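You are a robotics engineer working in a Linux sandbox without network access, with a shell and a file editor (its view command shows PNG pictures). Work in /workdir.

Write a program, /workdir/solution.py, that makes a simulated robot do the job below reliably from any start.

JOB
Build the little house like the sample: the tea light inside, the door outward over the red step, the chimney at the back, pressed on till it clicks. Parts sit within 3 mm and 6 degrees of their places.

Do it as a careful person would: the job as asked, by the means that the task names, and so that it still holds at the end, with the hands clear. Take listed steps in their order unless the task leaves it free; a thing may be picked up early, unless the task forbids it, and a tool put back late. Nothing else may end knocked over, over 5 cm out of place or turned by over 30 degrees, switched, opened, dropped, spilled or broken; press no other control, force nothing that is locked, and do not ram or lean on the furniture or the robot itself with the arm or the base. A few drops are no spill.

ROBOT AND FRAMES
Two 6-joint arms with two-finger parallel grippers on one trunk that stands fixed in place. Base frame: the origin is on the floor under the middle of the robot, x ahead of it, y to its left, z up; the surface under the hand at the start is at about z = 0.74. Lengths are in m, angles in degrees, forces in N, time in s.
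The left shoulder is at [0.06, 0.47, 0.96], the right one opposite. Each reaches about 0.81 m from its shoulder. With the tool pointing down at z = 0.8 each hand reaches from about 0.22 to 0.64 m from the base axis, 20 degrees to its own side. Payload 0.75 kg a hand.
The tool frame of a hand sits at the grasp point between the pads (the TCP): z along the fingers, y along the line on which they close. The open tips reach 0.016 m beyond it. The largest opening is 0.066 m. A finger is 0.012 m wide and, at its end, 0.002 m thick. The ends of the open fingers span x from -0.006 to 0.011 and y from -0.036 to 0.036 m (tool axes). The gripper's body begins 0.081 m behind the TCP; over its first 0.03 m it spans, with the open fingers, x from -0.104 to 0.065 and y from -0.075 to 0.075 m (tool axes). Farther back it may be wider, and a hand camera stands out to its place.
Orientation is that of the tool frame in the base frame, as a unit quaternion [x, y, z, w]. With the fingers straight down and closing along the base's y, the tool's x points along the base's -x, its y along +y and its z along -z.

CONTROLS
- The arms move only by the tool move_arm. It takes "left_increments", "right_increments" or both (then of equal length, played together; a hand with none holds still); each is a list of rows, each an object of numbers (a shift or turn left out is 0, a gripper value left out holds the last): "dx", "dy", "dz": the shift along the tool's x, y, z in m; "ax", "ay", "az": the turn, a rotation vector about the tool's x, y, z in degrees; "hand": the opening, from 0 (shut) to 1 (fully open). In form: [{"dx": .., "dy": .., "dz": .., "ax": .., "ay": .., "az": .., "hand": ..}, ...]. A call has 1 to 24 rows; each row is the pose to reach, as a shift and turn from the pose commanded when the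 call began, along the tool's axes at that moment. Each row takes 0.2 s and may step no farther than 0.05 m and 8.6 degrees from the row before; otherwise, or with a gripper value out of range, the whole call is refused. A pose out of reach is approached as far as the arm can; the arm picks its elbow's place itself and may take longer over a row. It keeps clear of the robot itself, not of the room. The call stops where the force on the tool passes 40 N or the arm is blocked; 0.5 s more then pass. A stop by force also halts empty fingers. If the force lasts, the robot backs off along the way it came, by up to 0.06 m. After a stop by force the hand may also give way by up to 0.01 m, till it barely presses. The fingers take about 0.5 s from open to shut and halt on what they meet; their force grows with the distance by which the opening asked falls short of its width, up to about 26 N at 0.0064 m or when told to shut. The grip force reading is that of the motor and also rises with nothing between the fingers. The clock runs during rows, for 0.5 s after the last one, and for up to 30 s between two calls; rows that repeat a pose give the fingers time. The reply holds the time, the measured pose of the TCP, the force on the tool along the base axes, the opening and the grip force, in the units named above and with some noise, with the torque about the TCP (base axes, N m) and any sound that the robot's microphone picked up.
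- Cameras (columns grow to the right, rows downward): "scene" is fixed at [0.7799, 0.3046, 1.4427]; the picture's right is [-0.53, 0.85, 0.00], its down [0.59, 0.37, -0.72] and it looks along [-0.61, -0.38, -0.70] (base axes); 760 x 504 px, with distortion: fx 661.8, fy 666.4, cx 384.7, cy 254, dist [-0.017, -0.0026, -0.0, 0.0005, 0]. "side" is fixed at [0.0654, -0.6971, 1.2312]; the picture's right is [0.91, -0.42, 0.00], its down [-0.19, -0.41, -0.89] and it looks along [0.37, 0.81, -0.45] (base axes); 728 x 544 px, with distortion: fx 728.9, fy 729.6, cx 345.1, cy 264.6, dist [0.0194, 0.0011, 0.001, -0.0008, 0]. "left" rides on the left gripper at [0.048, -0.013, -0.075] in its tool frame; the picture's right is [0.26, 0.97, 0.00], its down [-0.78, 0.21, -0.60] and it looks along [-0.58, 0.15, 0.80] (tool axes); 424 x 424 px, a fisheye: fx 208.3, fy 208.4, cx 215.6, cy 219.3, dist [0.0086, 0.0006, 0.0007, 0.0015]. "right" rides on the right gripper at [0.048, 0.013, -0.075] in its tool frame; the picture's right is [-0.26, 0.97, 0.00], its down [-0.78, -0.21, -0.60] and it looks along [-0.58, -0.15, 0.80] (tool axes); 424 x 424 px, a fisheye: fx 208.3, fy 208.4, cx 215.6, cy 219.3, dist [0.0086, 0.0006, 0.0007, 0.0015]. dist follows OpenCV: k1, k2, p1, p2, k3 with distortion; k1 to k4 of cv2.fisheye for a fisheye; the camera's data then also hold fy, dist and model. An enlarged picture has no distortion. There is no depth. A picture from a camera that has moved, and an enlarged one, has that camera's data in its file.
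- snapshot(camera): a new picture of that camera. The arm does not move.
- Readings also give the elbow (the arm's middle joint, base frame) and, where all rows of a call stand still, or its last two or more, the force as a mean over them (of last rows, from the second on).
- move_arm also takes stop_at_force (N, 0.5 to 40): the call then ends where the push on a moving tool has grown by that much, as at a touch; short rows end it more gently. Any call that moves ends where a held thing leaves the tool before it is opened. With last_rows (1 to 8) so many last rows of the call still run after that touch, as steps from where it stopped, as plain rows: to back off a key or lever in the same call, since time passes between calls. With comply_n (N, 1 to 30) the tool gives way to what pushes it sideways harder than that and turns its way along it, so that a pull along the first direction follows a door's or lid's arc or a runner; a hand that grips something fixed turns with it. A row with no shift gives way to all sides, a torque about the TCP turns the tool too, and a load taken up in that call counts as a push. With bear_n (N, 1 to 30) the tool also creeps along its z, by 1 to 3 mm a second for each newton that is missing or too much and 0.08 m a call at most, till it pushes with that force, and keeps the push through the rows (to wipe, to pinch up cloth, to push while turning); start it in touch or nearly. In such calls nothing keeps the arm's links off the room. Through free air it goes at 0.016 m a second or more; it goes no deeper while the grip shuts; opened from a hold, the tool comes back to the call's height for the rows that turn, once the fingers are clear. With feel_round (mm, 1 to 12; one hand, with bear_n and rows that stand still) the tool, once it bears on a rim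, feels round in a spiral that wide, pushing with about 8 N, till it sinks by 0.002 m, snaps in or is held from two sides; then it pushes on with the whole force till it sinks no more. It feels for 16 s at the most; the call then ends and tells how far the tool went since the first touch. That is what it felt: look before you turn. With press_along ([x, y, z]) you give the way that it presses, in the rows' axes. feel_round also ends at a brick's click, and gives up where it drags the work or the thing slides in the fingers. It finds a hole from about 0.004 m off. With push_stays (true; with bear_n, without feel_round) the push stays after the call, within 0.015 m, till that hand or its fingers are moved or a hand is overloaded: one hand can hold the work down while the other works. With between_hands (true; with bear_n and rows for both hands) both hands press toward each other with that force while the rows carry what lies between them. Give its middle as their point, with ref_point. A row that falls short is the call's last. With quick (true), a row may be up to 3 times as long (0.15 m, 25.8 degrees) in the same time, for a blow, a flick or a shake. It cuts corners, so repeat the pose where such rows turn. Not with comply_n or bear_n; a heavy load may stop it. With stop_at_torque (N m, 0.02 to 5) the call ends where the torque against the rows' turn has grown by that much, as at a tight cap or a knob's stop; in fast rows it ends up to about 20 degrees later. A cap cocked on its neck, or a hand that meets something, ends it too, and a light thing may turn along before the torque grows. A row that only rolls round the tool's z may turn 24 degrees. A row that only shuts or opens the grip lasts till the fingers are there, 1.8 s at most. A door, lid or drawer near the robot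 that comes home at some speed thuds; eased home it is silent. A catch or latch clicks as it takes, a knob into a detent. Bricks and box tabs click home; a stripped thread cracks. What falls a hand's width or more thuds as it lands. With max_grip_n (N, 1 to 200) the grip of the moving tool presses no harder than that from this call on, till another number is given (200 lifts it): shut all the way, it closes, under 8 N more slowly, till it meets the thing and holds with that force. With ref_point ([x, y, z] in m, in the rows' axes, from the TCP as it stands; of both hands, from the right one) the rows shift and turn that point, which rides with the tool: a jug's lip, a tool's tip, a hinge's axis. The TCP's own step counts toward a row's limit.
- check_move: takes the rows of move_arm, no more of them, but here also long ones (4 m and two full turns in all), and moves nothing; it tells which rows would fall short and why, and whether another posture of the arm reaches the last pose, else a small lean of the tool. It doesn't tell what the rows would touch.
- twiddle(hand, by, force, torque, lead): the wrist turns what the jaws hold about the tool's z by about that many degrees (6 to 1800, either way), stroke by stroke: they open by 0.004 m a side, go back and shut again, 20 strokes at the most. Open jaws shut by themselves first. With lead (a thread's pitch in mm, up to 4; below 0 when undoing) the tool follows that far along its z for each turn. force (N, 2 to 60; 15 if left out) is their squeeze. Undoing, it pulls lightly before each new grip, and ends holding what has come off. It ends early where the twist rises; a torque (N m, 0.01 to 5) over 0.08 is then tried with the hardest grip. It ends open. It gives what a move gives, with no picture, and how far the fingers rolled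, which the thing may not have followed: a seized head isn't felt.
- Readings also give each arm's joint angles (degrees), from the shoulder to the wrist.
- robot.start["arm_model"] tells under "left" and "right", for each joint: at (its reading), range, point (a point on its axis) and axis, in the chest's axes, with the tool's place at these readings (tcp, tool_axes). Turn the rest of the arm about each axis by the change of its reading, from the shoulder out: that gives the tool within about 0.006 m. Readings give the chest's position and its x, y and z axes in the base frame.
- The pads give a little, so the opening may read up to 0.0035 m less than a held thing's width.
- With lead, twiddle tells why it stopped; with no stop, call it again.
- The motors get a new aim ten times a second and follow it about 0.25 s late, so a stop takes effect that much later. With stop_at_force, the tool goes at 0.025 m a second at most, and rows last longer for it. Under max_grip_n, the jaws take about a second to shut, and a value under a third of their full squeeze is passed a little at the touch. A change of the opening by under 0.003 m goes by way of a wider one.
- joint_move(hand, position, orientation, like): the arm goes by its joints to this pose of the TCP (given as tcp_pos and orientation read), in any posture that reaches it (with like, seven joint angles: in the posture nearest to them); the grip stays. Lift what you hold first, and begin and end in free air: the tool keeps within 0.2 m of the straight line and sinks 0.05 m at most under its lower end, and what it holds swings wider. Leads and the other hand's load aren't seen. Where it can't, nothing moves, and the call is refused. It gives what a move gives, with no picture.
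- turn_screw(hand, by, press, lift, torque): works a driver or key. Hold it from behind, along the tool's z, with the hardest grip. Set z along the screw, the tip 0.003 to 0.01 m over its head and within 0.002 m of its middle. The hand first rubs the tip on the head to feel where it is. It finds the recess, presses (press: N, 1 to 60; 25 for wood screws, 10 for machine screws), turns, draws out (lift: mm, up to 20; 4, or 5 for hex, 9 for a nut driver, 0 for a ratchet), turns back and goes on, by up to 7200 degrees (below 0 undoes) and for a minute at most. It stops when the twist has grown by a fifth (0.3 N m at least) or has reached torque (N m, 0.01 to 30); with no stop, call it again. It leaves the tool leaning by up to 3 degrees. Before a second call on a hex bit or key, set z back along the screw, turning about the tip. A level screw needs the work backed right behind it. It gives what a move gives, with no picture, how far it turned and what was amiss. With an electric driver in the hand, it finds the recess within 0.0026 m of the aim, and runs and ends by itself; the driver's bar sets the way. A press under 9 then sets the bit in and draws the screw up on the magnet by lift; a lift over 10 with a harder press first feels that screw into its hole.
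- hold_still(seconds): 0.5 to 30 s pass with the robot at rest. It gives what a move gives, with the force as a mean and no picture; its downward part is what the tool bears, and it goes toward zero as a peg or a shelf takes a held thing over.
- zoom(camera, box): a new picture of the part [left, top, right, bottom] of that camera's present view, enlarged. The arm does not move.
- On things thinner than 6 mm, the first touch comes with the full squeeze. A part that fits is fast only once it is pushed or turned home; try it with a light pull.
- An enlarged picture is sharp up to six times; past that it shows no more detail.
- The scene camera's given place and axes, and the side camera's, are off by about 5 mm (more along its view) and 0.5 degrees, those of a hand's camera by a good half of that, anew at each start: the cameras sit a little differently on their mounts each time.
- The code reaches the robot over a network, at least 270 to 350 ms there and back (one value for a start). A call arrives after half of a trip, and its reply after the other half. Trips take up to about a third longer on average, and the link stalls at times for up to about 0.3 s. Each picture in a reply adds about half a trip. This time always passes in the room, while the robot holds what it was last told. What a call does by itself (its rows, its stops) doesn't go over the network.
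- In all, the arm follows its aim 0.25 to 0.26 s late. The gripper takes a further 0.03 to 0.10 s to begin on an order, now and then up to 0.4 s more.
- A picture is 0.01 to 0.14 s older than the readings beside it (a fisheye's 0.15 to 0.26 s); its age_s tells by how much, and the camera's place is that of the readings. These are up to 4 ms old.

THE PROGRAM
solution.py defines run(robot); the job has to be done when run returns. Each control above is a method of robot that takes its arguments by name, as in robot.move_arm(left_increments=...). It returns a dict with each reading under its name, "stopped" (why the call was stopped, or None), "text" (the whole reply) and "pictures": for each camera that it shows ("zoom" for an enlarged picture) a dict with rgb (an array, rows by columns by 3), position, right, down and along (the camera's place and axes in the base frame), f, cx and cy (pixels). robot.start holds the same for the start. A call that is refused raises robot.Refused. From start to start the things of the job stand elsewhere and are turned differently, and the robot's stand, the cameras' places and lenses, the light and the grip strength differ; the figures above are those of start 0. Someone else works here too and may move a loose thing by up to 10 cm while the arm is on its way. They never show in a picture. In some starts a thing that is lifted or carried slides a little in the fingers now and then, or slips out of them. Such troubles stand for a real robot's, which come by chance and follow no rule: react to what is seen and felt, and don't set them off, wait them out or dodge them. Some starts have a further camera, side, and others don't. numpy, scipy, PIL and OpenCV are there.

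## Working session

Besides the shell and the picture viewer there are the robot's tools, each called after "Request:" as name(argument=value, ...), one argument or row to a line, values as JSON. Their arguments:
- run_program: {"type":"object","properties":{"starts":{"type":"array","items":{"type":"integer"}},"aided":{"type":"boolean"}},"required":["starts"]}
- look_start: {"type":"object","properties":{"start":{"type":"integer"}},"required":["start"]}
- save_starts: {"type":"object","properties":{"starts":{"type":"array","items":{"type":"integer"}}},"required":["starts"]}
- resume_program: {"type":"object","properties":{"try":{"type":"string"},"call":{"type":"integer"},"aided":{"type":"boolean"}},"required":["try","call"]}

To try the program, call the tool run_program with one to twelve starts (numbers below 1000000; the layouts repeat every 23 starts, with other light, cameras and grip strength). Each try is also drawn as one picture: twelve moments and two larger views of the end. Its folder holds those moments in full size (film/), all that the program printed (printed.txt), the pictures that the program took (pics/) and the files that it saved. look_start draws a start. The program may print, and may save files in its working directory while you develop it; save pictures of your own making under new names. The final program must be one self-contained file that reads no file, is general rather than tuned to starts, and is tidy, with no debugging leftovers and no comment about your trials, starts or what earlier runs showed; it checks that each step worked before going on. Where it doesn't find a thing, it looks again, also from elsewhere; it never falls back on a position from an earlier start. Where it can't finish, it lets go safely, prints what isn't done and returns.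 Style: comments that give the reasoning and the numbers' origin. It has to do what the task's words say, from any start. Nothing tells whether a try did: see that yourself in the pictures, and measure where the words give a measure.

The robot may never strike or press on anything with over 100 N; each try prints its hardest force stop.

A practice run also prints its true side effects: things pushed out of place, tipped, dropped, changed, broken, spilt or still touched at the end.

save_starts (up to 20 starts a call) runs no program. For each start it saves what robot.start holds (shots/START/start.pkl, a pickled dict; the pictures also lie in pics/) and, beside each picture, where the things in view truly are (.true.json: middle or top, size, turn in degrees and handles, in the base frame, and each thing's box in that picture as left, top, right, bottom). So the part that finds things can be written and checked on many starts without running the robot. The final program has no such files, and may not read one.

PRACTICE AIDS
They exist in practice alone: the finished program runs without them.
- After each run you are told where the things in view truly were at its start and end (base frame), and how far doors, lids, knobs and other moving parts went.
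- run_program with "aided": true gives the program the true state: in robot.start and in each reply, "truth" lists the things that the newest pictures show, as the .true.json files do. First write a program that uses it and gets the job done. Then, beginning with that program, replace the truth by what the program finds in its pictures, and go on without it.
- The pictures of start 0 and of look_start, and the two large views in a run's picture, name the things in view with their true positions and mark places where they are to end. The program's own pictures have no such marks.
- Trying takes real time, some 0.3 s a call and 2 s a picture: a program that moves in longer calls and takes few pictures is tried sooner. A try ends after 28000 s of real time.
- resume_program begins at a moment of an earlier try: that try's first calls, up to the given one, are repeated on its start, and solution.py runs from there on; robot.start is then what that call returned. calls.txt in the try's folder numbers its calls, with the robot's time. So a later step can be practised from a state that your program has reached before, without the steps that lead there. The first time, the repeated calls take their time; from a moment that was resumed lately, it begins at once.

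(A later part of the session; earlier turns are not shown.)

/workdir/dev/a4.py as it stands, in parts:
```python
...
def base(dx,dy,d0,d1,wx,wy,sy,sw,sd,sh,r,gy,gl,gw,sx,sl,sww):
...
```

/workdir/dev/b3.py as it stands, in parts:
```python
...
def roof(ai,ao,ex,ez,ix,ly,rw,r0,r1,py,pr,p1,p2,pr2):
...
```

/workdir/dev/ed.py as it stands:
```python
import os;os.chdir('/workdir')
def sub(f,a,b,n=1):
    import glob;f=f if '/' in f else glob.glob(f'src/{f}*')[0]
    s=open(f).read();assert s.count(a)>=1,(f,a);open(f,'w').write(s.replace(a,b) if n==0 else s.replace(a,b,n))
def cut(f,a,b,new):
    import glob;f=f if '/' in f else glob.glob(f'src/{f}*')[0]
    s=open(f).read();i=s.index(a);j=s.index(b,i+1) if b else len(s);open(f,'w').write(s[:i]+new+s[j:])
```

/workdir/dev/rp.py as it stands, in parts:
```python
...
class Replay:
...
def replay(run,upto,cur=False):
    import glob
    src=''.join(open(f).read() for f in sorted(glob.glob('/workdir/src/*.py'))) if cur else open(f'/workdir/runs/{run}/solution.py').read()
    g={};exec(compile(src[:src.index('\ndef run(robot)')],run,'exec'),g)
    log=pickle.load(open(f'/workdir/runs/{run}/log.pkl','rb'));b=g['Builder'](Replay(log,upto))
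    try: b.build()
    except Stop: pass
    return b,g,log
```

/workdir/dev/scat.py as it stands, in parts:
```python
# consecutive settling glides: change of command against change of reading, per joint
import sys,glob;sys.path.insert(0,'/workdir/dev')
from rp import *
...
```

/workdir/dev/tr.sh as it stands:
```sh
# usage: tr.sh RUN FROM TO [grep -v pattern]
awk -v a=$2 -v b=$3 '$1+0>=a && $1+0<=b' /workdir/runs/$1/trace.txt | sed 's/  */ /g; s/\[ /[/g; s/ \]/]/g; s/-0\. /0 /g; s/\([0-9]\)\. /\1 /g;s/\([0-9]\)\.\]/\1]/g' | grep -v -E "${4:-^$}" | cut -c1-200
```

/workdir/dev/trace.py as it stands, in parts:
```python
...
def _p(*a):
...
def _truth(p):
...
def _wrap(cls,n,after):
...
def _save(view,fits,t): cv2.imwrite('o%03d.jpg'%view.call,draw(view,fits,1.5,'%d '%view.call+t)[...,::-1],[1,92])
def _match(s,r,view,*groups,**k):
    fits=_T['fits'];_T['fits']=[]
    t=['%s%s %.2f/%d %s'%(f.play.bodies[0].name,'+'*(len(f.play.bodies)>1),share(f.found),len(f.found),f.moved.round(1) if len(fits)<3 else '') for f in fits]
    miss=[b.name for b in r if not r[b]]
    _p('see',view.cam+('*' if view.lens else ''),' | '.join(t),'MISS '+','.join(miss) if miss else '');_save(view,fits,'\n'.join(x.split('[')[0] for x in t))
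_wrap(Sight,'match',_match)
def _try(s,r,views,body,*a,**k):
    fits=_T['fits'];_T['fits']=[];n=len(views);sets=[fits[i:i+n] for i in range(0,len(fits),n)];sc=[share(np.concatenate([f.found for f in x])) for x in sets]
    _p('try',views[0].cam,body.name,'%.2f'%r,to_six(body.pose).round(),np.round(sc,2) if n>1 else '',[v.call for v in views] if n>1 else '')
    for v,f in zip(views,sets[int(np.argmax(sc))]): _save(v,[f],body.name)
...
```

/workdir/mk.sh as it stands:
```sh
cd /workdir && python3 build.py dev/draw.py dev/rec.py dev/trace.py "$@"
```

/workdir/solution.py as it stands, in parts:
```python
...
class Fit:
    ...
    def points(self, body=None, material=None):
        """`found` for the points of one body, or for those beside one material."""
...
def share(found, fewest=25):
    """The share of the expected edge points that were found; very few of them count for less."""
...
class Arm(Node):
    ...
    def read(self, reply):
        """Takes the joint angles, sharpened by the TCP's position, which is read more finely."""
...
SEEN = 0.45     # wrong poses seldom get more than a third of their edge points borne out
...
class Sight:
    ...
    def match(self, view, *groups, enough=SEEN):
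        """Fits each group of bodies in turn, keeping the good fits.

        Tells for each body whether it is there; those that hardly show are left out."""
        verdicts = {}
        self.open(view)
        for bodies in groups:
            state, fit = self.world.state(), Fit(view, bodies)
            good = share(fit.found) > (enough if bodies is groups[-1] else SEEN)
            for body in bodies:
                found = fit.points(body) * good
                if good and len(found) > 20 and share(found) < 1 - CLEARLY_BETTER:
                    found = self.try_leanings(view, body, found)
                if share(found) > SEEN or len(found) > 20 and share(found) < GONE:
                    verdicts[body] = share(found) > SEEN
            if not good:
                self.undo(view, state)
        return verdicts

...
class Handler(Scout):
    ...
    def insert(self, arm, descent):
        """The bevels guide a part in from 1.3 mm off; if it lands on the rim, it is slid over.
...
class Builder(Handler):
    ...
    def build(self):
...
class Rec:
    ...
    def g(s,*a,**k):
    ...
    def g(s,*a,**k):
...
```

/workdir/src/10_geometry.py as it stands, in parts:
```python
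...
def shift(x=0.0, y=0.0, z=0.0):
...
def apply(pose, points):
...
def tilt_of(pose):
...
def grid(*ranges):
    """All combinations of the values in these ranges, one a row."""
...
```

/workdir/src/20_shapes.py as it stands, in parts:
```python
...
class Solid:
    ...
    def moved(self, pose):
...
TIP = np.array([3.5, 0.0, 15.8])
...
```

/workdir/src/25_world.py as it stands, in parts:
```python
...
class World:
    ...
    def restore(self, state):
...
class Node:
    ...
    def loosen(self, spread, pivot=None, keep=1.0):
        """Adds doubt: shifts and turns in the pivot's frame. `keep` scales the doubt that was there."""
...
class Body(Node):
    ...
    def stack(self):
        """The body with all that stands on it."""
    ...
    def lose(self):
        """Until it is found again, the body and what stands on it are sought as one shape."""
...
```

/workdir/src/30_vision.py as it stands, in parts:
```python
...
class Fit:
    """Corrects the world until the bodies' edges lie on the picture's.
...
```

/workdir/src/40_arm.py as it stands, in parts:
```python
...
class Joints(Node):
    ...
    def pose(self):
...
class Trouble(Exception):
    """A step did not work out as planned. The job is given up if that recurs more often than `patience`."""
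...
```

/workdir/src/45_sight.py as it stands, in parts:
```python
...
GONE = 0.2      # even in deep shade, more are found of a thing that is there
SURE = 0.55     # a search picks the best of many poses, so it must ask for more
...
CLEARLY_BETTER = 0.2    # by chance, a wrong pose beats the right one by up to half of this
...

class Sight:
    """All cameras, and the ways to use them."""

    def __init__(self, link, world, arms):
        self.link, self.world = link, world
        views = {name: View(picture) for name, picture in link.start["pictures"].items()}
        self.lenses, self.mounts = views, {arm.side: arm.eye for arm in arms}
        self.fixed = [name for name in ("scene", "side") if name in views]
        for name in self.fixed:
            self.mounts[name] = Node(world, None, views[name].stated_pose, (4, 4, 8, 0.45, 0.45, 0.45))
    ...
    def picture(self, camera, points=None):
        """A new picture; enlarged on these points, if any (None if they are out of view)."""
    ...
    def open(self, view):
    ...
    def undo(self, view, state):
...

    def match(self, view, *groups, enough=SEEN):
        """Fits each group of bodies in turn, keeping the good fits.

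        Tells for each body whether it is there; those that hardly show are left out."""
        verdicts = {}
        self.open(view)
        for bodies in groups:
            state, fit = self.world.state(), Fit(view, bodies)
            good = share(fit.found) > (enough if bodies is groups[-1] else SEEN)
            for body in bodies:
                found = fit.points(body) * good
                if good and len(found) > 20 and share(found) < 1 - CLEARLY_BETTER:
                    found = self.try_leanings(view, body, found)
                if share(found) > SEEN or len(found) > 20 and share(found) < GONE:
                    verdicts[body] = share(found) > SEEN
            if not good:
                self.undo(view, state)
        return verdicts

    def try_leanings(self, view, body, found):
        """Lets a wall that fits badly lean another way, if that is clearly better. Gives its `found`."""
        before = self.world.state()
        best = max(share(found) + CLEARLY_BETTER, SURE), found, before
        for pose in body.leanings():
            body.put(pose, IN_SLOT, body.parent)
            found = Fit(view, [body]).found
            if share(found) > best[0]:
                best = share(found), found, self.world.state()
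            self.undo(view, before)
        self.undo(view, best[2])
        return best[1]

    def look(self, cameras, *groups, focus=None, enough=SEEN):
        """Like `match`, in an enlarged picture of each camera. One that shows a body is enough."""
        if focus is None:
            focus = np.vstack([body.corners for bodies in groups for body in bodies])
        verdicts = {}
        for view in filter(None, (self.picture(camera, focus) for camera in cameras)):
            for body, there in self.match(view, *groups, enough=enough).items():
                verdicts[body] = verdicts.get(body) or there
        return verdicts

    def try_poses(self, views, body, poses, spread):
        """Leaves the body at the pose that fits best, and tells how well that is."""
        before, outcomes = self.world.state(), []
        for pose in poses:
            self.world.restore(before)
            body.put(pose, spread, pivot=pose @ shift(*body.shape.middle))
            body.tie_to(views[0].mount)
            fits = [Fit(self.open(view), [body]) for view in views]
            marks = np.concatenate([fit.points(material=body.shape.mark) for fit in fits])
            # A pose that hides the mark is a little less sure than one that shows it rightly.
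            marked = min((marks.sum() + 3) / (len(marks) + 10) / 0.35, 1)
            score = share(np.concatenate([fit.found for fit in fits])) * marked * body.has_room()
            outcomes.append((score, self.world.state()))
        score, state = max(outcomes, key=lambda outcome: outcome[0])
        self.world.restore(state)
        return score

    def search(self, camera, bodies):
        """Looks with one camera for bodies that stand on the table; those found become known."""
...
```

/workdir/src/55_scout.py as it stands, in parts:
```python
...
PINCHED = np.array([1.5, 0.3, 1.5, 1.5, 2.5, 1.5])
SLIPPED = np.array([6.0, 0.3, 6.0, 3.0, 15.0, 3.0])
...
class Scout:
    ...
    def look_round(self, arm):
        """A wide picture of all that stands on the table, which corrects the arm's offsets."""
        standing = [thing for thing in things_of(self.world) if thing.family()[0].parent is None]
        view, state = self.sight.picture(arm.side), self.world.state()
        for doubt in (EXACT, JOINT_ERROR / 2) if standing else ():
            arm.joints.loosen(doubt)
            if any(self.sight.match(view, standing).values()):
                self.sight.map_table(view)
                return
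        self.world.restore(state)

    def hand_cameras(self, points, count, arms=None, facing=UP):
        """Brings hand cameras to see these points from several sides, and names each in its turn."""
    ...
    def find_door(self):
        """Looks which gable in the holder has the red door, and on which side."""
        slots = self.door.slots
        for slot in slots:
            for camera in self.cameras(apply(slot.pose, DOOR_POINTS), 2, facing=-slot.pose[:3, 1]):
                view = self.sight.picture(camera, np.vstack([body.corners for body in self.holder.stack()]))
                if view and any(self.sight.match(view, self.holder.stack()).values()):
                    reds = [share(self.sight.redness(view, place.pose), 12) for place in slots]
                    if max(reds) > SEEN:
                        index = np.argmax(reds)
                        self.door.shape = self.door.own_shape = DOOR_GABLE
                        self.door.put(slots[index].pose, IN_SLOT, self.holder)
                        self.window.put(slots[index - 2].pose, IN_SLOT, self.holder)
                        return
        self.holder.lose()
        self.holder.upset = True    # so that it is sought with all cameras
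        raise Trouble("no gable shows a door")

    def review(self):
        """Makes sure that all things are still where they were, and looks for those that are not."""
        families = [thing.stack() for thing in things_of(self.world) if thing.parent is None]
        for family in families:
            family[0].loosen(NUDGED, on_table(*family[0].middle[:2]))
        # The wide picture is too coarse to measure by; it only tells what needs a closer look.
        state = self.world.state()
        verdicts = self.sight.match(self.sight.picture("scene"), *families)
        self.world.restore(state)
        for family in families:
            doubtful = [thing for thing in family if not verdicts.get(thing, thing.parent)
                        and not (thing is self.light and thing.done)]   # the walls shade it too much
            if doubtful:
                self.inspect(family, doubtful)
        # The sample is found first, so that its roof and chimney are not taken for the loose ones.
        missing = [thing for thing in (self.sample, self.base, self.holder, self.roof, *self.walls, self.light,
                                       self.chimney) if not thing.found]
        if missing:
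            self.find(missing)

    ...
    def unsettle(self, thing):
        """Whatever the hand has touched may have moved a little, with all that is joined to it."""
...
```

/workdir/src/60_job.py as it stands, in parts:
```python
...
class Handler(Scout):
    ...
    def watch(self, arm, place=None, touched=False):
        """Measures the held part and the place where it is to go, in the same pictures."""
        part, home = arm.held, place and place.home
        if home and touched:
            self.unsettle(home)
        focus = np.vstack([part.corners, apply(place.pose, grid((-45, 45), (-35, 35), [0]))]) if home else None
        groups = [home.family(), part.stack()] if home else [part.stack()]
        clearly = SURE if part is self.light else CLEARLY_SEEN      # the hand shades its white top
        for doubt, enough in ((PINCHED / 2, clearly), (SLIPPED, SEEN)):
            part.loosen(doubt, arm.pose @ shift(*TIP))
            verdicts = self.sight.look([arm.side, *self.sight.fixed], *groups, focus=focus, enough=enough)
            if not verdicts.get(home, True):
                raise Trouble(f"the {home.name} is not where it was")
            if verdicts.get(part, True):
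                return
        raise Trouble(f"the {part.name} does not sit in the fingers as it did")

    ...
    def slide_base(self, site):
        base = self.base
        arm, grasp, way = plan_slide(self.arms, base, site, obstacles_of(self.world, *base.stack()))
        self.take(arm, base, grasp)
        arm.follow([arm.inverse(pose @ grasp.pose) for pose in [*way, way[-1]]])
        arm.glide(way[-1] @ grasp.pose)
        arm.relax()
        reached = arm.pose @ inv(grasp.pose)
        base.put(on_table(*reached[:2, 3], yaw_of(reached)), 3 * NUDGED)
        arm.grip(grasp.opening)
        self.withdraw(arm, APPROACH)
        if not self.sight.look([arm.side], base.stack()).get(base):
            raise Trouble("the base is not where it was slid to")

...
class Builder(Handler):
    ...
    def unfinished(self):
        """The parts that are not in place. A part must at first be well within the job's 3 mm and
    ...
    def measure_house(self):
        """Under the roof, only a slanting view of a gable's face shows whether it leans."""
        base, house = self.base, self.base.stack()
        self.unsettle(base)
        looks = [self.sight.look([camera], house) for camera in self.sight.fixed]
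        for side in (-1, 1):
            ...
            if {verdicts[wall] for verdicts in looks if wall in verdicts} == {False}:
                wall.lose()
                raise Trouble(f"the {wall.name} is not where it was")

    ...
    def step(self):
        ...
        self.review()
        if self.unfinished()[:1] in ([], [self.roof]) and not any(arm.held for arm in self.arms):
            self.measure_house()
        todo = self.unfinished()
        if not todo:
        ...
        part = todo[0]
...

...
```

```bash
cd /workdir && sh dev/tr.sh 033_start126 150 678 "see|glide|try|TAKE|PUT|RELEASE|likely" | cut -c1-110 | head -70; sh dev/tr.sh 033_start126 316 326 | cut -c1-200; python3 dev/tw.py 033_start126 window,chimney,holder 0
```

```text
 153 343 => side wall [-0.3 0 0.3 0 0.1 0.1]
 154 343 ADVANCE side wall
 154 343 PICK left side wall G(lean 25 hd 0 tip [-7 0 47] w6)
 173 395 DELIVER left P(base [362 -70 766])
 206 464 => side wall [-0.3 -0.2 0.3 0 0.1 -0.1]
 207 464 ADVANCE door gable
 207 464 PICK left door gable G(lean 35 hd 0 tip [0 0 74] w6)
 225 511 DELIVER left P(base [381 -114 766])
 245 553 => door gable [-0.2 0.3 0 0.3 0.1 0]
 246 553 INSPECT holder,window gable holder
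 248 553 ADVANCE window gable
 248 553 PICK left window gable G(lean 20 hd 0 tip [0 0 74] w6)
 264 595 DELIVER left P(base [407 -56 766])
 311 697 => window gable [0.2 0.6 -0.2 -0.4 0.6 1.3]
 312 697 MEASURE_HOUSE
 325 733 TROUBLE the window gable is not where it was
 325 733 RECOVER
 326 733 FIND window gable
 327 742 HUNT window gable
 329 742 HUNT_AT window gable [500 145 750] 
 340 762 HUNT_AT window gable [407.6 -54.1 810.9] 
 352 800 => window gable [409.3 -56.9 816.2] tilt 9 yaw -24 TRUE [409 -58 816] tilt 9 yaw -24.0
 352 800 => window gable [409.3 -56.9 816.2] tilt 9 yaw -24 TRUE [409 -58 816] tilt 9 yaw -24.0
 352 800 ADVANCE window gable
 352 800 PICK right window gable G(lean 10 hd -180 tip [0 0 74] w6)
 369 854 DELIVER right P(base [407 -56 766])
 390 905 => window gable [0.1 0 0 0 0 -0.3]
 391 905 MEASURE_HOUSE
 401 931 => [-0.3 0.2 0.4 0.2 0.2 0.6] [-0.5 0.4 0.4 0.1 0 0] [0.4 -0.3 0.3 -0.2 0 0] [-0.1 0 0.2 -0.1 0 -0] [
 401 931 ADVANCE roof
 401 931 PICK right roof G(lean 0 hd 90 tip [0 0 52] w13)
 418 973 DELIVER right P(base [394 -85 818])
 460 1068 => roof [0 -0.3 -0.1 -0.4 0 -0]
 461 1068 PICK right roof G(lean 5 hd 90 tip [0 0 52] w13)
 479 1113 DELIVER right P( [590 -225 740])
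 498 1148 => roof [238 -45.6 -77.9 -0.1 -0.2 -35.9]
 499 1148 ADVANCE door gable
 499 1148 PICK right door gable G(lean 10 hd 0 tip [0 0 74] w6)
 515 1189 DELIVER right P(base [381 -114 766])
 531 1221 => door gable [-0.4 -0.4 0.1 -0.1 0 -0.2]
 532 1221 INSPECT roof roof
 533 1221 MEASURE_HOUSE
 543 1244 => [-0.3 0.2 0.4 0.2 0.2 0.6] [-0.3 0.2 0.4 0.2 0.1 0.5] [-0.4 -0.1 0.3 -0.1 -0.1 0.2] [-0.4 -0.4 0.
 543 1244 ADVANCE roof
 543 1244 PICK right roof G(lean 5 hd 90 tip [0 0 52] w13)
 561 1292 DELIVER right P(base [394 -85 818])
 587 1348 => roof [0.2 -0.5 -0.1 -0.4 0 0]
 588 1348 ADVANCE chimney
 588 1348 PICK left chimney G(lean 20 hd -60 tip [0 0 11] w17)
 596 1365 TROUBLE the chimney is not where it was
 596 1365 RECOVER
 597 1365 FIND chimney
 608 1376 => chimney [284.3 -146 752] tilt 0 yaw 1 TRUE [284 -147 752] tilt 0 yaw -102.0
 608 1376 ADVANCE chimney
 608 1376 PICK right chimney G(lean 0 hd 150 tip [0 0 11] w17)
 627 1428 DELIVER right P(roof [406 -59 882])
 644 1463 PRESS right 
 645 1463 !! move_arm {'heard': 'snap'}
 649 1473 DELIVER right P(base [394 -85 818])
 665 1504 => roof [0.2 0.2 -0.3 -0.3 0.1 -0.2]
 665 1504 => chimney [0 0 0.7 0.5 0.1 -1.1]
 666 1504 MEASURE_HOUSE
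 677 1526 => [-0.3 0.2 0.4 0.2 0.2 0.6] [-0.3 0.2 0.4 0.1 0.1 0.5] [-0.4 -0.2 0.3 0.4 -0.1 0.1] [0.2 -0.5 0.1 
 677 1526 LEAVE
 319 719 see right* sample+ 0.83/1022 | side wall 0.67/44 | side wall 0.30/42 | side wall 0.06/47 | side wall 0.38/40 | side wall 0.00/51 | side wall 0.75/63 | side wall 0.55/54 | side wall 0.53/53 | 
 320 719 see right base+ 0.68/708 | window gable 0.39/143 | window gable 0.41/143 | window gable 0.34/133 | window gable 0.41/139 | window gable 0.24/81 MISS tea light
 324 733 see left* sample+ 0.88/833 | side wall 0.61/30 | side wall 0.18/30 | side wall 0.31/41 | side wall 0.39/27 | side wall 0.23/44 | window gable 0.64/68 | window gable 0.47/70 | window gable 0.5
 325 733 see left base+ 0.85/740 | side wall 0.74/49 | side wall 0.15/44 | side wall 0.17/58 | side wall 0.20/39 | side wall 0.17/78 | window gable 0.34/101 | window gable 0.31/111 | window gable 0.37
 325 733 TROUBLE the window gable is not where it was
 325 733 RECOVER
 326 733 see scene* sample 0.89/384 | holder 1.00/303 | base+ 0.80/448 | side wall 0.68/55 | side wall 0.41/51 | side wall 0.16/56 | side wall 0.34/49 | side wall 0.12/67 | roof 0.92/234 | chimney 1.0
 326 733 FIND window gable
0 window gable 402 133 801 0 -27 | 0 chimney 306 -49 752 0 -107 | 0 parts holder 377 82 748 0 -117 | 4 parts holder 425 -635 754 0 -90 | 260 window gable 398 134 801 0 -26 | 260 parts holder 373 83 748 0 -116 | 261 window gable 400 135 821 1 -26 | 265 window gable 419 -33 842 0 -24 | 270 window gable 408 -58 828 0 -24 | 275 window gable 407 -57 819 2 -24 | 288 window gable 403 -57 816 7 -24 | 292 window gable 406 -54 827 8 -24 | 293 window gable 407 -58 831 8 -24 | 296 window gable 410 -58 836 9 -24 | 300 window gable 409 -57 826 8 -24 | 305 window gable 409 -58 816 8 -24 | 366 window gable 411 -58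 831 9 -24 | 370 window gable 427 -42 898 12 -94 | 371 window gable 429 -38 890 5 -177 | 372 window gable 418 -31 839 1 155 | 377 window gable 407 -57 824 1 155 | 382 window gable 407 -57 815 0 156 | 384 window gable 407 -57 811 1 155 | 591 chimney 284 -147 752 0 -102 | 624 chimney 284 -147 774 1 -103 | 628 chimney 460 -174 851 1 -156 | 629 chimney 406 -60 926 0 172 | 634 chimney 406 -60 913 0 172 | 641 chimney 407 -61 903 1 171 | 645 chimney 407 -58 894 1 171 | 653 chimney 405 -63 898 0 171 | 654 chimney 404 -61 902 1 171 | 658 chimney 406 -61 894 0 171 | 
```

```bash
cd /workdir && awk '$1>=401 && $1<=461' runs/033_start126/trace.txt | grep -E "door|=>" | sed 's/  */ /g; s/side wall/S/g; s/window gable/W/g; s/door gable/D/g; s/| [SW] [0-9./]* //g' | cut -c1-260; python3 dev/th.py 033_start126 door 400 | head -8; awk '$1>=270 && $1<=311' runs/033_start126/trace.txt | sed 's/  */ /g; s/side wall/S/g; s/window gable/W/g; s/door gable/D/g; s/| [SD] [0-9./]* //g; s/-0\. /0 /g' | cut -c1-150
```

```text
 401 931 => [-0.3 0.2 0.4 0.2 0.2 0.6] [-0.5 0.4 0.4 0.1 0. 0. ] [ 0.4 -0.3 0.3 -0.2 -0. 0. ] [-0.1 0. 0.2 -0.1 0. -0. ] [ 0.1 -0.1 0. 0.1 -0. -0.1]
 430 996 see side base+ 0.72/160 | D 0.65/127 | D 0.92/39 | D 0.59/129 | D 0.79/24 | D 0.44/130 | roof 0.64/363 MISS roof
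 448 1039 see side base+ 0.68/141 | D 0.38/118 | D 0.73/31 | D 0.45/119 | D 0.56/22 | D 0.29/120 | roof 0.72/361 
 460 1068 => roof [-0. -0.3 -0.1 -0.4 -0. -0. ]
400 door gabl -1.0 -32.2 z71 t0 y0
431 door gabl -0.1 -31.8 z71 t0 y0
437 door gabl -0.1 -31.8 z71 t0 y-1
444 door gabl -1.0 -32.2 z71 t0 y-1
450 door gabl -0.1 -31.8 z71 t0 y-1
512 door gabl -0.5 -30.9 z90 t0 y-1
519 door gabl -0.1 -31.8 z86 t0 y0
523 door gabl -0.6 -33.1 z74 t1 y0
 271 611 glide [-0.2 -0.2 -1.2] push 0 w 5.2 z 41.0
 272 611 see left base+ 0.64/318 | W 0.94/103 MISS tea light
 273 611 see scene base+ 0.86/658 | W 1.00/55 MISS tea light
 274 611 see side base+ 0.94/546 [-0.1 -0.1 0.3 0. 0 0. ] | W 0.93/88 [-0.1 0 0.2 0 -0.2 0 ] 
 275 620 glide [-1.4 1.4 0.8] push 2 w 5.2 z 33.0
 276 620 see left base+ 0.59/291 | W 0.80/107 MISS tea light
 277 620 see scene base+ 0.87/601 | W 0.86/53 MISS tea light
 278 620 see side base+ 0.94/521 [ 0.4 -0.4 0.4 0. 0 0. ] | W 0.93/79 [ 0.5 0.1 0.3 0.1 -0.4 0. ] 
 279 628 glide [-0.8 0.5 -0.9] push 2 w 5.2 z 33.0
 280 628 see left base+ 0.60/295 | W 0.77/105 MISS tea light
 281 628 see scene base+ 0.89/584 | W 0.74/54 MISS tea light
 282 628 see side base+ 0.95/516 [0 0. 0.2 0. 0 0. ] | W 0.71/78 [ 0.4 0.2 -0.1 0.1 -0.4 0.1] 
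 283 637 glide [-1.5 -0.9 4. ] push 2.5 w 5.2 z 26.0
 284 642 glide [-0.7 -2. 2.4] push 4 w 5.2 z 26.0
 285 642 see left base+ 0.61/288 | W 0.73/91 MISS tea light
 286 642 see scene base+ 0.88/649 | W 0.46/52 MISS tea light,W
 287 642 see side base+ 0.91/507 | W 0.29/79 MISS W
 288 650 glide [-5.6 0. -1.3] push 6 w 5.2 z 26.0
 289 650 see left base+ 0.58/269 | W 0.60/91 MISS tea light,W
 290 650 see scene base+ 0.89/580 [-0.4 0.2 0.2 0 0. 0 ] | W 0.69/64 [ 0.3 0.9 -0.1 0.6 -0.2 -0.1] 
 291 650 see side base+ 0.93/492 [ 0.1 -0.3 0.3 0. 0 0. ] | W 0.18/82 [-1.2 -0.1 0.6 0 0.7 -0.1] MISS W
 293 658 glide [-1.1 -0.7 -1.6] push 0 w 5.2 z 41.0
 294 662 glide [-1. 1.3 -0.6] push 0 w 5.2 z 41.0
 295 665 glide [-1. 0.7 -4.3] push 0 w 5.2 z 41.0
 296 669 glide [ 2. -0.9 4.2] push 0 w 5.2 z 41.0
 297 669 see left base+ 0.61/372 | W 0.55/84 MISS tea light,W
 298 669 see scene base+ 0.83/727 | W 0.70/39 MISS tea light
 299 669 see side base+ 0.92/535 [ 0.2 -0.2 0.2 0. 0 0. ] | W 0.10/112 [-1. -0.1 0.7 0 1.1 -0.1] MISS W
 301 679 glide [ 1.2 3.1 -0.9] push 2 w 5.2 z 33.0
 302 679 see left base+ 0.61/341 | W 0.56/125 MISS tea light,W
 303 679 see scene base+ 0.84/714 | W 0.73/73 MISS tea light
 304 679 see side base+ 0.88/543 | W 0.13/97 MISS W
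 305 689 glide [ 0.7 0.5 -2.1] push 2.5 w 5.2 z 26.0
 305 689 RELEASE left base
 307 695 glide [ 4.1 -0.2 6.5] push 0 w 20.4 z 119.5
 309 697 see left base+ 0.71/689 | W 0.56/127 | W 0.59/128 | W 0.20/84 | W 0.59/124 | W 0.12/72 MISS tea light
 310 697 see scene base+ 0.86/788 | W 0.31/11 | W 0.14/116 | W 0.29/61 | W 0.03/105 | W 0.26/62 MISS tea light
 311 697 see side base+ 0.76/829 | W 0.24/123 | W 0.30/115 | W 0.11/119 | W 0.27/110 | W 0.09/116 
 311 697 => W [ 0.2 0.6 -0.2 -0.4 0.6 1.3]
```

```bash
cd /workdir && cat > dev/pool.py <<'E'
import re,glob,sys,collections
tot=collections.Counter();bad=collections.defaultdict(list)
for f in sorted(glob.glob('/workdir/runs/025*/trace.txt')+glob.glob('/workdir/runs/028*/trace.txt')+glob.glob('/workdir/runs/033*/trace.txt')):
    held=None;cur=[];taking=False
    def flush():
        global cur
        if cur and held:
            n=sum(c[3] for c in cur);p=sum(c[2]*max(c[3],25) for c in cur)/max(n,25);th=.55 if held=='tea light' else .65;tot[held]+=1
            if max(c[2] for c in cur)>th and p<th: bad[held].append('%s@%s %.2f(%s)'%(f.split('/')[3].replace('start',''),cur[0][0],p,' '.join('%.2f/%d'%c[2:] for c in cur)))
            elif p<th: tot['already '+held]+=1
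        cur=[]
    for l in open(f):
        m=re.search(r'PICK \w+ (.*) G\(',l)
        if m: flush();held=m[1]
        if 'RELEASE' in l or 'TROUBLE' in l: flush();held=None
        m=re.search(r'glide.* w (\S+)',l)
        if m: flush()
        m=re.match(r'\s*(\d+)\s+\d+\s+see (\w+) (.*)',l)
        if m and held:
            if m[2] in('left','right'): flush()
            x=re.findall(held+r'\+? (\d\.\d\d)/(\d+)',m[3].split('|')[-1])
            if x: cur.append((m[1],m[2],float(x[0][0]),int(x[0][1])))
print(dict(tot))
for k,v in bad.items(): print(k,len(v));print('  '+'\n  '.join(v[:9]))
E
python3 dev/pool.py
```

```text
{'tea light': 189, 'side wall': 267, 'door gable': 161, 'window gable': 149, 'roof': 281, 'already roof': 6, 'chimney': 241, 'already side wall': 7, 'already door gable': 5, 'already window gable': 1, 'already tea light': 3, 'already chimney': 4}
chimney 6
  025_78@544 0.31(1.00/38 0.04/53 0.05/48)
  025_78@552 0.30(0.96/36 0.01/53 0.12/46)
  025_78@557 0.49(0.80/29 0.61/44 0.16/42)
  025_78@561 0.61(1.00/34 0.76/44 0.21/49)
  028_120@384 0.62(0.77/36 0.00/5 0.57/41)
  033_123@376 0.55(0.94/51 0.14/49)
tea light 3
  025_80@78 0.38(0.66/178 0.28/93 0.15/173)
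  028_118@106 0.53(0.41/188 0.79/88 0.00/0)
  033_129@65 0.54(0.72/184 0.33/160)
side wall 7
  025_80@135 0.58(0.79/106 0.33/96 0.60/139)
  025_83@165 0.56(0.76/90 0.37/95)
  025_83@169 0.64(0.80/102 0.41/70)
  028_121@138 0.56(0.80/93 0.39/138)
  033_125@484 0.64(0.84/45 0.34/29)
  033_127@157 0.31(0.67/98 0.07/147)
  033_131@136 0.62(0.97/85 0.01/48)
window gable 7
  025_80@245 0.60(0.76/148 0.71/84 0.41/180)
  025_84@340 0.59(0.83/105 0.62/107 0.40/149)
  033_126@285 0.51(0.73/91 0.46/52 0.29/79)
  033_126@289 0.48(0.60/91 0.69/64 0.18/82)
  033_126@297 0.36(0.55/84 0.70/39 0.10/112)
  033_126@302 0.46(0.56/125 0.73/73 0.13/97)
  033_127@225 0.62(0.79/141 0.47/154)
roof 2
  025_80@349 0.48(0.73/193 0.41/246 0.38/349)
  033_125@454 0.64(0.45/263 0.80/321)
door gable 3
  025_84@305 0.57(0.75/90 0.56/120 0.45/131)
  028_112@197 0.52(0.85/151 0.42/207 0.39/213)
  028_115@228 0.62(0.36/75 0.79/115)
```

```bash
cd /workdir && cat > dev/tpool.py <<'E'
import sys,glob,collections;sys.path.insert(0,'/workdir/dev')
from rp import *
run=sys.argv[1];src=open(f'/workdir/runs/{run}/solution.py').read()
src=src.replace("                if share(found) > SEEN or len(found) > 20 and","                if not view.lens: EV[body].extend(found if good else fit.points(body))\n                if share(found) > SEEN or len(found) > 20 and")
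EV=collections.defaultdict(list);g={'EV':EV};exec(compile(src[:src.index('\ndef run(robot)')],run,'exec'),g)
log=pickle.load(open(f'/workdir/runs/{run}/log.pkl','rb'));R=Replay(log,len(log)-1);b=g['Builder'](R)
om=g['Builder'].measure_house
def mh(s):
    EV.clear()
    try: om(s)
    finally: print(run,R.i,*['%.2f/%d'%(np.mean(EV[w]),len(EV[w])) for w in s.parts if EV[w]],flush=True)
g['Builder'].measure_house=mh;g['print']=lambda *a,**k:None
try: b.build()
except Stop: pass
E
export OMP_NUM_THREADS=1 OPENBLAS_NUM_THREADS=1; ls runs | grep ^033 | timeout 570 xargs -P2 -I{} python3 dev/tpool.py {} 2>&1 | sort | cut -c1-150; cat src/00_header.py
```

```text
033_start122 264 0.47/184 0.91/281 0.84/257 0.97/435 0.88/477
033_start122 372 0.81/52 0.97/62 0.98/157 0.97/162 0.87/1054 0.97/261
033_start123 244 0.49/138 0.86/159 0.89/219 0.94/483 0.94/408
033_start123 302 0.48/152 0.85/177 0.90/220 0.94/479 0.94/411
033_start123 408 0.85/42 0.73/27 0.98/171 0.96/119 0.92/761 0.98/213
033_start124 297 0.44/137 0.82/215 0.92/316 0.91/599 0.88/563
033_start124 395 0.91/40 0.62/40 0.98/250 0.85/142 0.88/1156 0.86/302
033_start125 290 0.16/120 0.76/165 0.87/270 0.79/316 0.92/383
033_start125 542 0.21/130 0.74/176 0.86/240 0.77/371 0.94/353
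033_start125 582 0.76/32 0.86/33 0.82/125 0.99/82 0.88/689 0.86/227
033_start126 325 0.20/169 0.82/194 0.88/297 0.93/543 0.30/389
033_start126 401 0.23/159 0.82/183 0.85/327 0.93/533 0.95/417
033_start126 543 0.33/158 0.90/183 0.91/293 0.90/506 0.95/414
033_start126 677 0.98/70 0.92/203 0.94/98 0.91/1040 1.00/326
033_start127 253 0.40/168 0.85/144 0.91/228 0.97/459 0.93/370
033_start127 340 0.97/84 0.92/176 0.97/97 0.84/728 0.99/233
033_start128 341 0.45/124 0.94/334 0.88/243 0.97/519 0.95/480
033_start128 432 0.91/76 0.95/35 0.98/294 0.97/93 0.95/1112 1.00/243
033_start129 251 0.40/196 0.82/222 0.88/211 0.89/456 0.94/412
033_start129 353 0.98/59 0.68/30 0.96/98 0.87/125 0.90/751 0.99/195
033_start130 293 0.56/193 0.84/149 0.95/418 0.90/415 0.89/538
033_start130 397 0.63/22 0.99/96 0.95/255 0.96/181 0.92/1039 0.98/301
033_start131 216 0.56/135 0.84/169 0.90/248 0.93/401 0.94/379
033_start131 300 0.76/27 0.96/36 0.96/214 0.96/81 0.86/712 0.93/163
033_start132 321 0.08/244 0.83/217 0.89/323 0.88/433 0.90/555
033_start132 428 0.68/25 0.90/77 0.92/119 0.93/195 0.87/1112 0.91/284
033_start133 239 0.42/80 0.89/199 0.89/199 0.92/443 0.96/390
033_start133 335 0.23/4 1.00/12 0.93/215 0.98/49 0.95/835 0.89/198
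"""Builds the little house: tea light, side walls, gables, roof and chimney, in that order.

The parts have about a millimetre of play, while the arms and cameras are off by ten. So nothing
is done blind: the edges of the parts' shapes are fitted to the pictures, and before each grasp
and each insertion the part and its goal are measured in the same picture. If no arm reaches both
a part and its seat, the base is first slid to where one does.

After every step the program looks at what stands where and picks the next step from that, so a
part that was moved, has slipped or sits badly is simply sought and fetched again.
"""
```

```bash
cd /workdir && sed -n 1,16p src/10_geometry.py; python3 - <<'E'
exec(open('dev/ed.py').read())
sub('45','''class Sight:
''','''class Verdicts(dict):
    """For each body whether it is there. One picture that shows it is enough; a body that hardly
    shows in any is left out."""

    def __init__(self):
        super().__init__()
        self.found = defaultdict(list)

    def note(self, body, found, fit_is_good):
        self.found[body].extend(found)
        borne_out = share(found) * fit_is_good
        if borne_out > SEEN or len(found) > 20 and borne_out < GONE:
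            self[body] = self.get(body) or borne_out > SEEN

    def agree(self, body, enough):
        """Whether the pictures bear the body out when taken together: from one side, it may look
        right although it has turned."""
        return len(self.found[body]) < 40 or np.mean(self.found[body]) > enough


class Sight:
''')
cut('45','    def match(self, view, *groups','    def try_leanings(','''    def match(self, views, *groups, enough=SEEN):
        """Fits each group of bodies in turn to each view, keeping the good fits. Gives `Verdicts`."""
        verdicts = Verdicts()
        for view in map(self.open, filter(None, views)):
            for bodies in groups:
                state, fit = self.world.state(), Fit(view, bodies)
                good = share(fit.found) > (enough if bodies is groups[-1] else SEEN)
                for body in bodies:
                    found = fit.points(body)
                    if good and len(found) > 20 and share(found) < 1 - CLEARLY_BETTER:
                        found = self.try_leanings(view, body, found)
                    verdicts.note(body, found, good)
                if not good:
                    self.undo(view, state)
        return verdicts

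''')
sub('45','''            found = Fit(view, [body]).found
            if share(found) > best[0]:
                best = share(found), found, self.world.state()
''','''            leaning = Fit(view, [body]).found
            if share(leaning) > best[0] and leaning.sum() > found.sum():    # it must not win by hiding edges
                best = share(leaning), leaning, self.world.state()
''')
cut('45','''        """Like `match`, in an enlarged''','    def try_poses(','''        """Like `match`, in an enlarged picture of each camera."""
        if focus is None:
            focus = np.vstack([body.corners for bodies in groups for body in bodies])
        return self.match((self.picture(camera, focus) for camera in cameras), *groups, enough=enough)

''')
sub('55',"self.sight.match(view, standing)","self.sight.match([view], standing)")
sub('55',"if view and any(self.sight.match(view, self.holder.stack()).values()):","if any(self.sight.match([view], self.holder.stack()).values()):")
sub('55','self.sight.match(self.sight.picture("scene"), *families)','self.sight.match([self.sight.picture("scene")], *families)')
cut('60','        for doubt, enough in ((PINCHED / 2, clearly)','        raise Trouble(f"the {part.name} does not sit','''        state = self.world.state()
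        for doubt, enough in ((PINCHED / 2, clearly), (SLIPPED, SEEN)):
            self.world.restore(state)
            part.loosen(doubt, arm.pose @ shift(*TIP))
            verdicts = self.sight.look([arm.side, *self.sight.fixed], *groups, focus=focus, enough=enough)
            if not verdicts.get(home, True):
                raise Trouble(f"the {home.name} is not where it was")
            if verdicts.get(part, True) and (doubt is SLIPPED or verdicts.agree(part, enough)):
                return
''')
cut('60','        base, house = self.base, self.base.stack()\n        self.unsettle(base)','                wall.lose()','''        base = self.base
        self.unsettle(base)
        faces = [apply(base.pose, grid((-30, 0, 30), [y], (40, 55, 70, 85))) for y in (-36, 36)]
        slanting = [self.hand_cameras(face, 1, facing=np.outer((-1, 1), base.pose[:3, 0])) for face in faces]
        verdicts = self.sight.look(chain(self.sight.fixed, *slanting), base.stack())
        for wall in self.walls:
            if not verdicts.agree(wall, SURE):
''')
sub('60','''        if self.unfinished()[:1] in ([], [self.roof]) and not any(arm.held for arm in self.arms):
            self.measure_house()
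''','''        # The house is measured before the roof goes on or comes off again, and at the end.
        due = self.unfinished()[:1]
        if due == [self.roof] or self.roof.parent is self.base and due != [self.chimney]:
            if not any(arm.held for arm in self.arms):
                self.measure_house()
''')
E
grep -n "\.match(" src/*.py | cut -c1-140
```

```text
import copy
from collections import namedtuple
from functools import cached_property, lru_cache, partial, reduce
from itertools import chain, islice, product

import cv2
import numpy as np
from scipy.ndimage import binary_dilation, distance_transform_edt, grey_dilation
from scipy.sparse import coo_matrix
from scipy.sparse.csgraph import dijkstra
from scipy.spatial import ConvexHull, KDTree
from scipy.spatial.transform import Rotation

# ----------------------------------------------------------------------------------------------
# Geometry. Lengths are in mm and angles in degrees; a pose is a 4 x 4 matrix.
# ----------------------------------------------------------------------------------------------
src/45_sight.py:124:        return self.match((self.picture(camera, focus) for camera in cameras), *groups, enough=enough)
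src/55_scout.py:75:            if any(self.sight.match([view], standing).values()):
src/55_scout.py:118:                if any(self.sight.match([view], self.holder.stack()).values()):
src/55_scout.py:137:        verdicts = self.sight.match([self.sight.picture("scene")], *families)
```

```bash
cd /workdir && python3 - <<'E'
exec(open('dev/ed.py').read())
sub('10',"from collections import namedtuple","from collections import defaultdict, namedtuple")
cut('dev/trace.py','def _match(s,r,view','def _try(','''_om=Sight.match
def _match(s,views,*groups,**k):
    def gen():
        for view in filter(None,views):
            _T['fits']=[];yield view
            fits=_T['fits'];_T['fits']=[]
            t=['%s%s %.2f/%d %s'%(f.play.bodies[0].name,'+'*(len(f.play.bodies)>1),share(f.found),len(f.found),f.moved.round(1) if len(fits)<3 else '') for f in fits]
            _p('see',view.cam+('*' if view.lens else ''),' | '.join(t));_save(view,fits,'\\n'.join(x.split('[')[0] for x in t))
    r=_om(s,gen(),*groups,**k);miss=[b.name for b in r if not r[b] and b.name!='tea light']
    if miss: _p('see MISS',*miss)
    return r
Sight.match=_match
_otl=Sight.try_leanings
def _tl(s,view,body,found):
    n=len(_T['fits']);t=tilt_of(body.pose);r=_otl(s,view,body,found);del _T['fits'][n:]
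    if r is not found: _p('LEAN',body.name,'%.2f/%d t%.1f -> %.2f/%d t%.1f'%(share(found),len(found),t,share(r),len(r),tilt_of(body.pose)),_truth(body))
    return r
Sight.try_leanings=_tl
_wrap(Verdicts,'agree',lambda s,r,body,e:r or _p('DISAGREE',body.name,'%.2f/%d'%(np.mean(s.found[body]),len(s.found[body])),'t%.1f'%tilt_of(body.pose),_truth(body)))
''')
E
cat src/35_fallen.py | head -50; sed -n 1,24p src/50_plan.py; sed -n 70,137p src/50_plan.py
```

```text
# ----------------------------------------------------------------------------------------------
# Finding a fallen part, which may lie in any position and on other things.
# ----------------------------------------------------------------------------------------------

SLANTS = 8                      # edges are sorted into so many directions
BLURS = (5.0, 2.5, 1.2)         # mm; a search begins with blurred pictures and ends with sharp ones


def edge_maps(rgb):
    """For each direction, from 0 to 1, where a picture has sharp edges. Shadows and grain are soft."""
    offsets, logs, steps = grid(range(-9, 10), range(-9, 10)) @ (1j, 1), np.log(rgb + 10), []
    for slant in range(SLANTS):
        turned = (offsets * np.exp(-1j * np.pi * slant / SLANTS)).reshape(19, 19)
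        fine, soft = (turned.imag * np.exp(-(turned.imag / s) ** 2 / 2 - (turned.real / 3) ** 2 / 2) / s ** 3
                      for s in (1.1, 3.0))
        steps.append(norm(cv2.filter2D(logs, -1, fine), axis=-1) - norm(cv2.filter2D(logs, -1, soft), axis=-1))
    steps = np.maximum(steps, 1e-6)
    noise = max(np.median(steps.max(0)), 0.03)
    return np.clip(steps / noise / 2 - 1, 0, 1) * (steps / steps.max(0)) ** 2


class Surprise:
    """What a view shows that the table and the known bodies don't explain: materials and edges."""

    def __init__(self, view, centre):
        self.view, likeness = view, view.material_maps(0.6)
        rows, columns = likeness.shape[1:]
        rays = view.rays(grid(range(rows), range(columns))[:, ::-1] * 2 + 0.5)
        depth, material, owner, normal = cast(view.pose[:3, 3], rays, view.others)
        self.depth, expected = depth.reshape(rows, columns), material.reshape(rows, columns)
        # Known edges may be a pixel or two off, so any material expected that near will do.
        explained = np.max([plain * binary_dilation(expected == kind)
                            for kind, plain in enumerate([*likeness, 1])], axis=0)
        self.materials = ((likeness - explained) * (expected < UNKNOWN)).astype(np.float32)
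        faces = (material + 10 * owner + normal @ (0.3, 0.7, 1.1)).reshape(rows, columns)
        free = ~binary_dilation((expected == UNKNOWN) | (norm(np.gradient(faces), axis=0) > 0.01))
        edges = [cv2.resize(cv2.dilate(m, None), (columns, rows), interpolation=cv2.INTER_AREA) * free
                 for m in edge_maps(view.rgb)]
        self.edges = {}
        for blur in BLURS:
            size = max(blur * view.focal[0] / norm(view.pose[:3, 3] - centre) / 2, 0.6)
            near = np.minimum([1.5 * size * cv2.GaussianBlur(m, None, size) for m in edges], 1)
            # Where edges run all ways, one in the right direction says little.
            self.edges[blur] = near - 0.7 * near.mean(0) - 0.1 * cv2.GaussianBlur(free.astype(np.float32), None, size)

    def locate(self, points):
        """For points in the camera's frame: their rows and columns in the maps, and whether they show."""
        pixels = self.view.pixels(points)
        x, y = (np.clip(pixels[..., k] / 2 + 0.25, 0, self.depth.shape[1 - k] - 1).astype(int) for k in (0, 1))
        return y, x, self.view.shows(pixels) & (norm(points, axis=-1) < self.depth[y, x] + 2)
# ----------------------------------------------------------------------------------------------
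# Planning: who carries a part and how, ways through the air, and places to look from.
# ----------------------------------------------------------------------------------------------

LIFT = 20.0     # a grasp must stay within reach this far up and back, to go in and out straight
APPROACH = 60.0     # the hand first stops this far back from a grasp, to look
GAP = 20.0      # to keep from all things while travelling; the hand may stray by half of it
MIDDLE = np.array([390.0, 0.0])     # where both arms reach the table best
EASY_REACH = 540.0      # from a shoulder, seen from above, with the hand upright
# The poses in which one hand may hold a part's middle out to the other.
MEETINGS = np.array([on_table(*MIDDLE, yaw) @ shift(z=height) @ lean_to(*lean) for height, yaw, *lean
                     in grid((120, 180, 240), range(0, 360, 15), range(0, 360, 45), (0, 25, 50, 75))])
Plan = namedtuple("Plan", "arm grasp place")


class Place(namedtuple("Place", "home seat depth")):
    """A pose on a home (or, with none, in the room) that a part enters going `depth` mm down."""

    @property
    def pose(self):
        return self.home.pose @ self.seat if self.home else self.seat


def places(home, depth, angles, *seats):

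def things_of(world):
    return [body for body in world.bodies() if isinstance(body, Thing)]


def obstacles_of(world, *but):
    trunk = Placed(TRUNK, shift(30))    # the robot keeps about this far from itself
    return [trunk] + [Placed(thing.shape, thing.pose) for thing in things_of(world) if thing not in but]


def clearance(movers, obstacles, enough):
    """The least gap between two lists of placed shapes, or `enough` if it is wider than that."""
    gap = enough
    for shape, pose in movers:
        for other, other_pose in obstacles:
            if norm(apply(pose, shape.middle) - apply(other_pose, other.middle)) < shape.radius + other.radius + gap:
                relative = inv(other_pose) @ pose
                gap = min(gap, other.distances(apply(relative, shape.feelers)).min(),
                          shape.distances(apply(inv(relative), other.feelers)).min())
    return gap


def is_clear(movers, obstacles, gap):
    """Whether placed shapes keep a gap all round, and more to the table with the low things on it."""
    lowest = min(apply(pose, shape.corners)[:, 2].min() for shape, pose in movers)
    return lowest > TABLE_Z + 10 + gap and clearance(movers, obstacles, gap) >= gap


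class Holds:
    """What it costs each arm to hold a part at one pose with each grasp; infinity where it can't."""

    def __init__(self, arms, part, grasps, pose):
        self.arms, self.part, self.grasps, self.pose = arms, part, grasps, pose
        self.obstacles = obstacles_of(part.world, *part.stack())
        self.crowding = lru_cache(None)(self.crowding)
        above = grasps.possible(pose)
        tools = pose @ grasps.poses[above]
        lean = np.degrees(np.arccos(np.clip(-tools[:, 2, 2], -1, 1)))
        self.costs = np.full((len(arms), len(grasps)), np.inf)
        for arm, costs in zip(arms, self.costs):
            margin = arm.margin(np.array([tools, shift(z=LIFT) @ tools, tools @ shift(z=-LIFT)])).min(0)
            strain = np.maximum(10 - margin, 0) / 25 + np.abs(arm.inverse(tools)[:, 5]) / 800
            costs[above] = np.where(margin > 0, strain + lean / 500 + (np.maximum(lean - 35, 0) / 30) ** 2, np.inf)

    def crowding(self, index):
        """The further cost of a grasp for coming near other things; worked out only when asked for."""
        grasp = self.grasps[index]
        near, far = 6, 15   # the gaps that the fingers and the palm would like to have
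        for back in (0, APPROACH / 2, APPROACH):
            palm, *fingers = hand_at(self.pose @ grasp.pose @ shift(z=-back), grasp.opening)
            near, far = clearance(fingers, self.obstacles, near), clearance([palm], self.obstacles, far)
            if near < 0.3 or far < 4:
                return np.inf
        if clearance(hand_at(grasp.pose, grasp.width + 2.5), self.part.shapes_at(np.eye(4)), 1) < 0:
            return np.inf
        return (6 - near) / 5 + (15 - far) / 10

    def some(self, arm, count):
        """Good grasps for one of the arms that differ from each other: (cost, grasp)."""
        costs, chosen = self.grasps.costs + self.costs[self.arms.index(arm)], []
        cameras = self.grasps.poses @ (50, 0, -80, 1)
        while len(chosen) < count and costs.min() < np.inf:
            index = costs.argmin()
            if self.crowding(index) < np.inf:
                chosen.append((costs[index] + self.crowding(index), self.grasps[index]))
                costs[norm(cameras - cameras[index], axis=1) < 25] = np.inf
            costs[index] = np.inf
        return chosen
```

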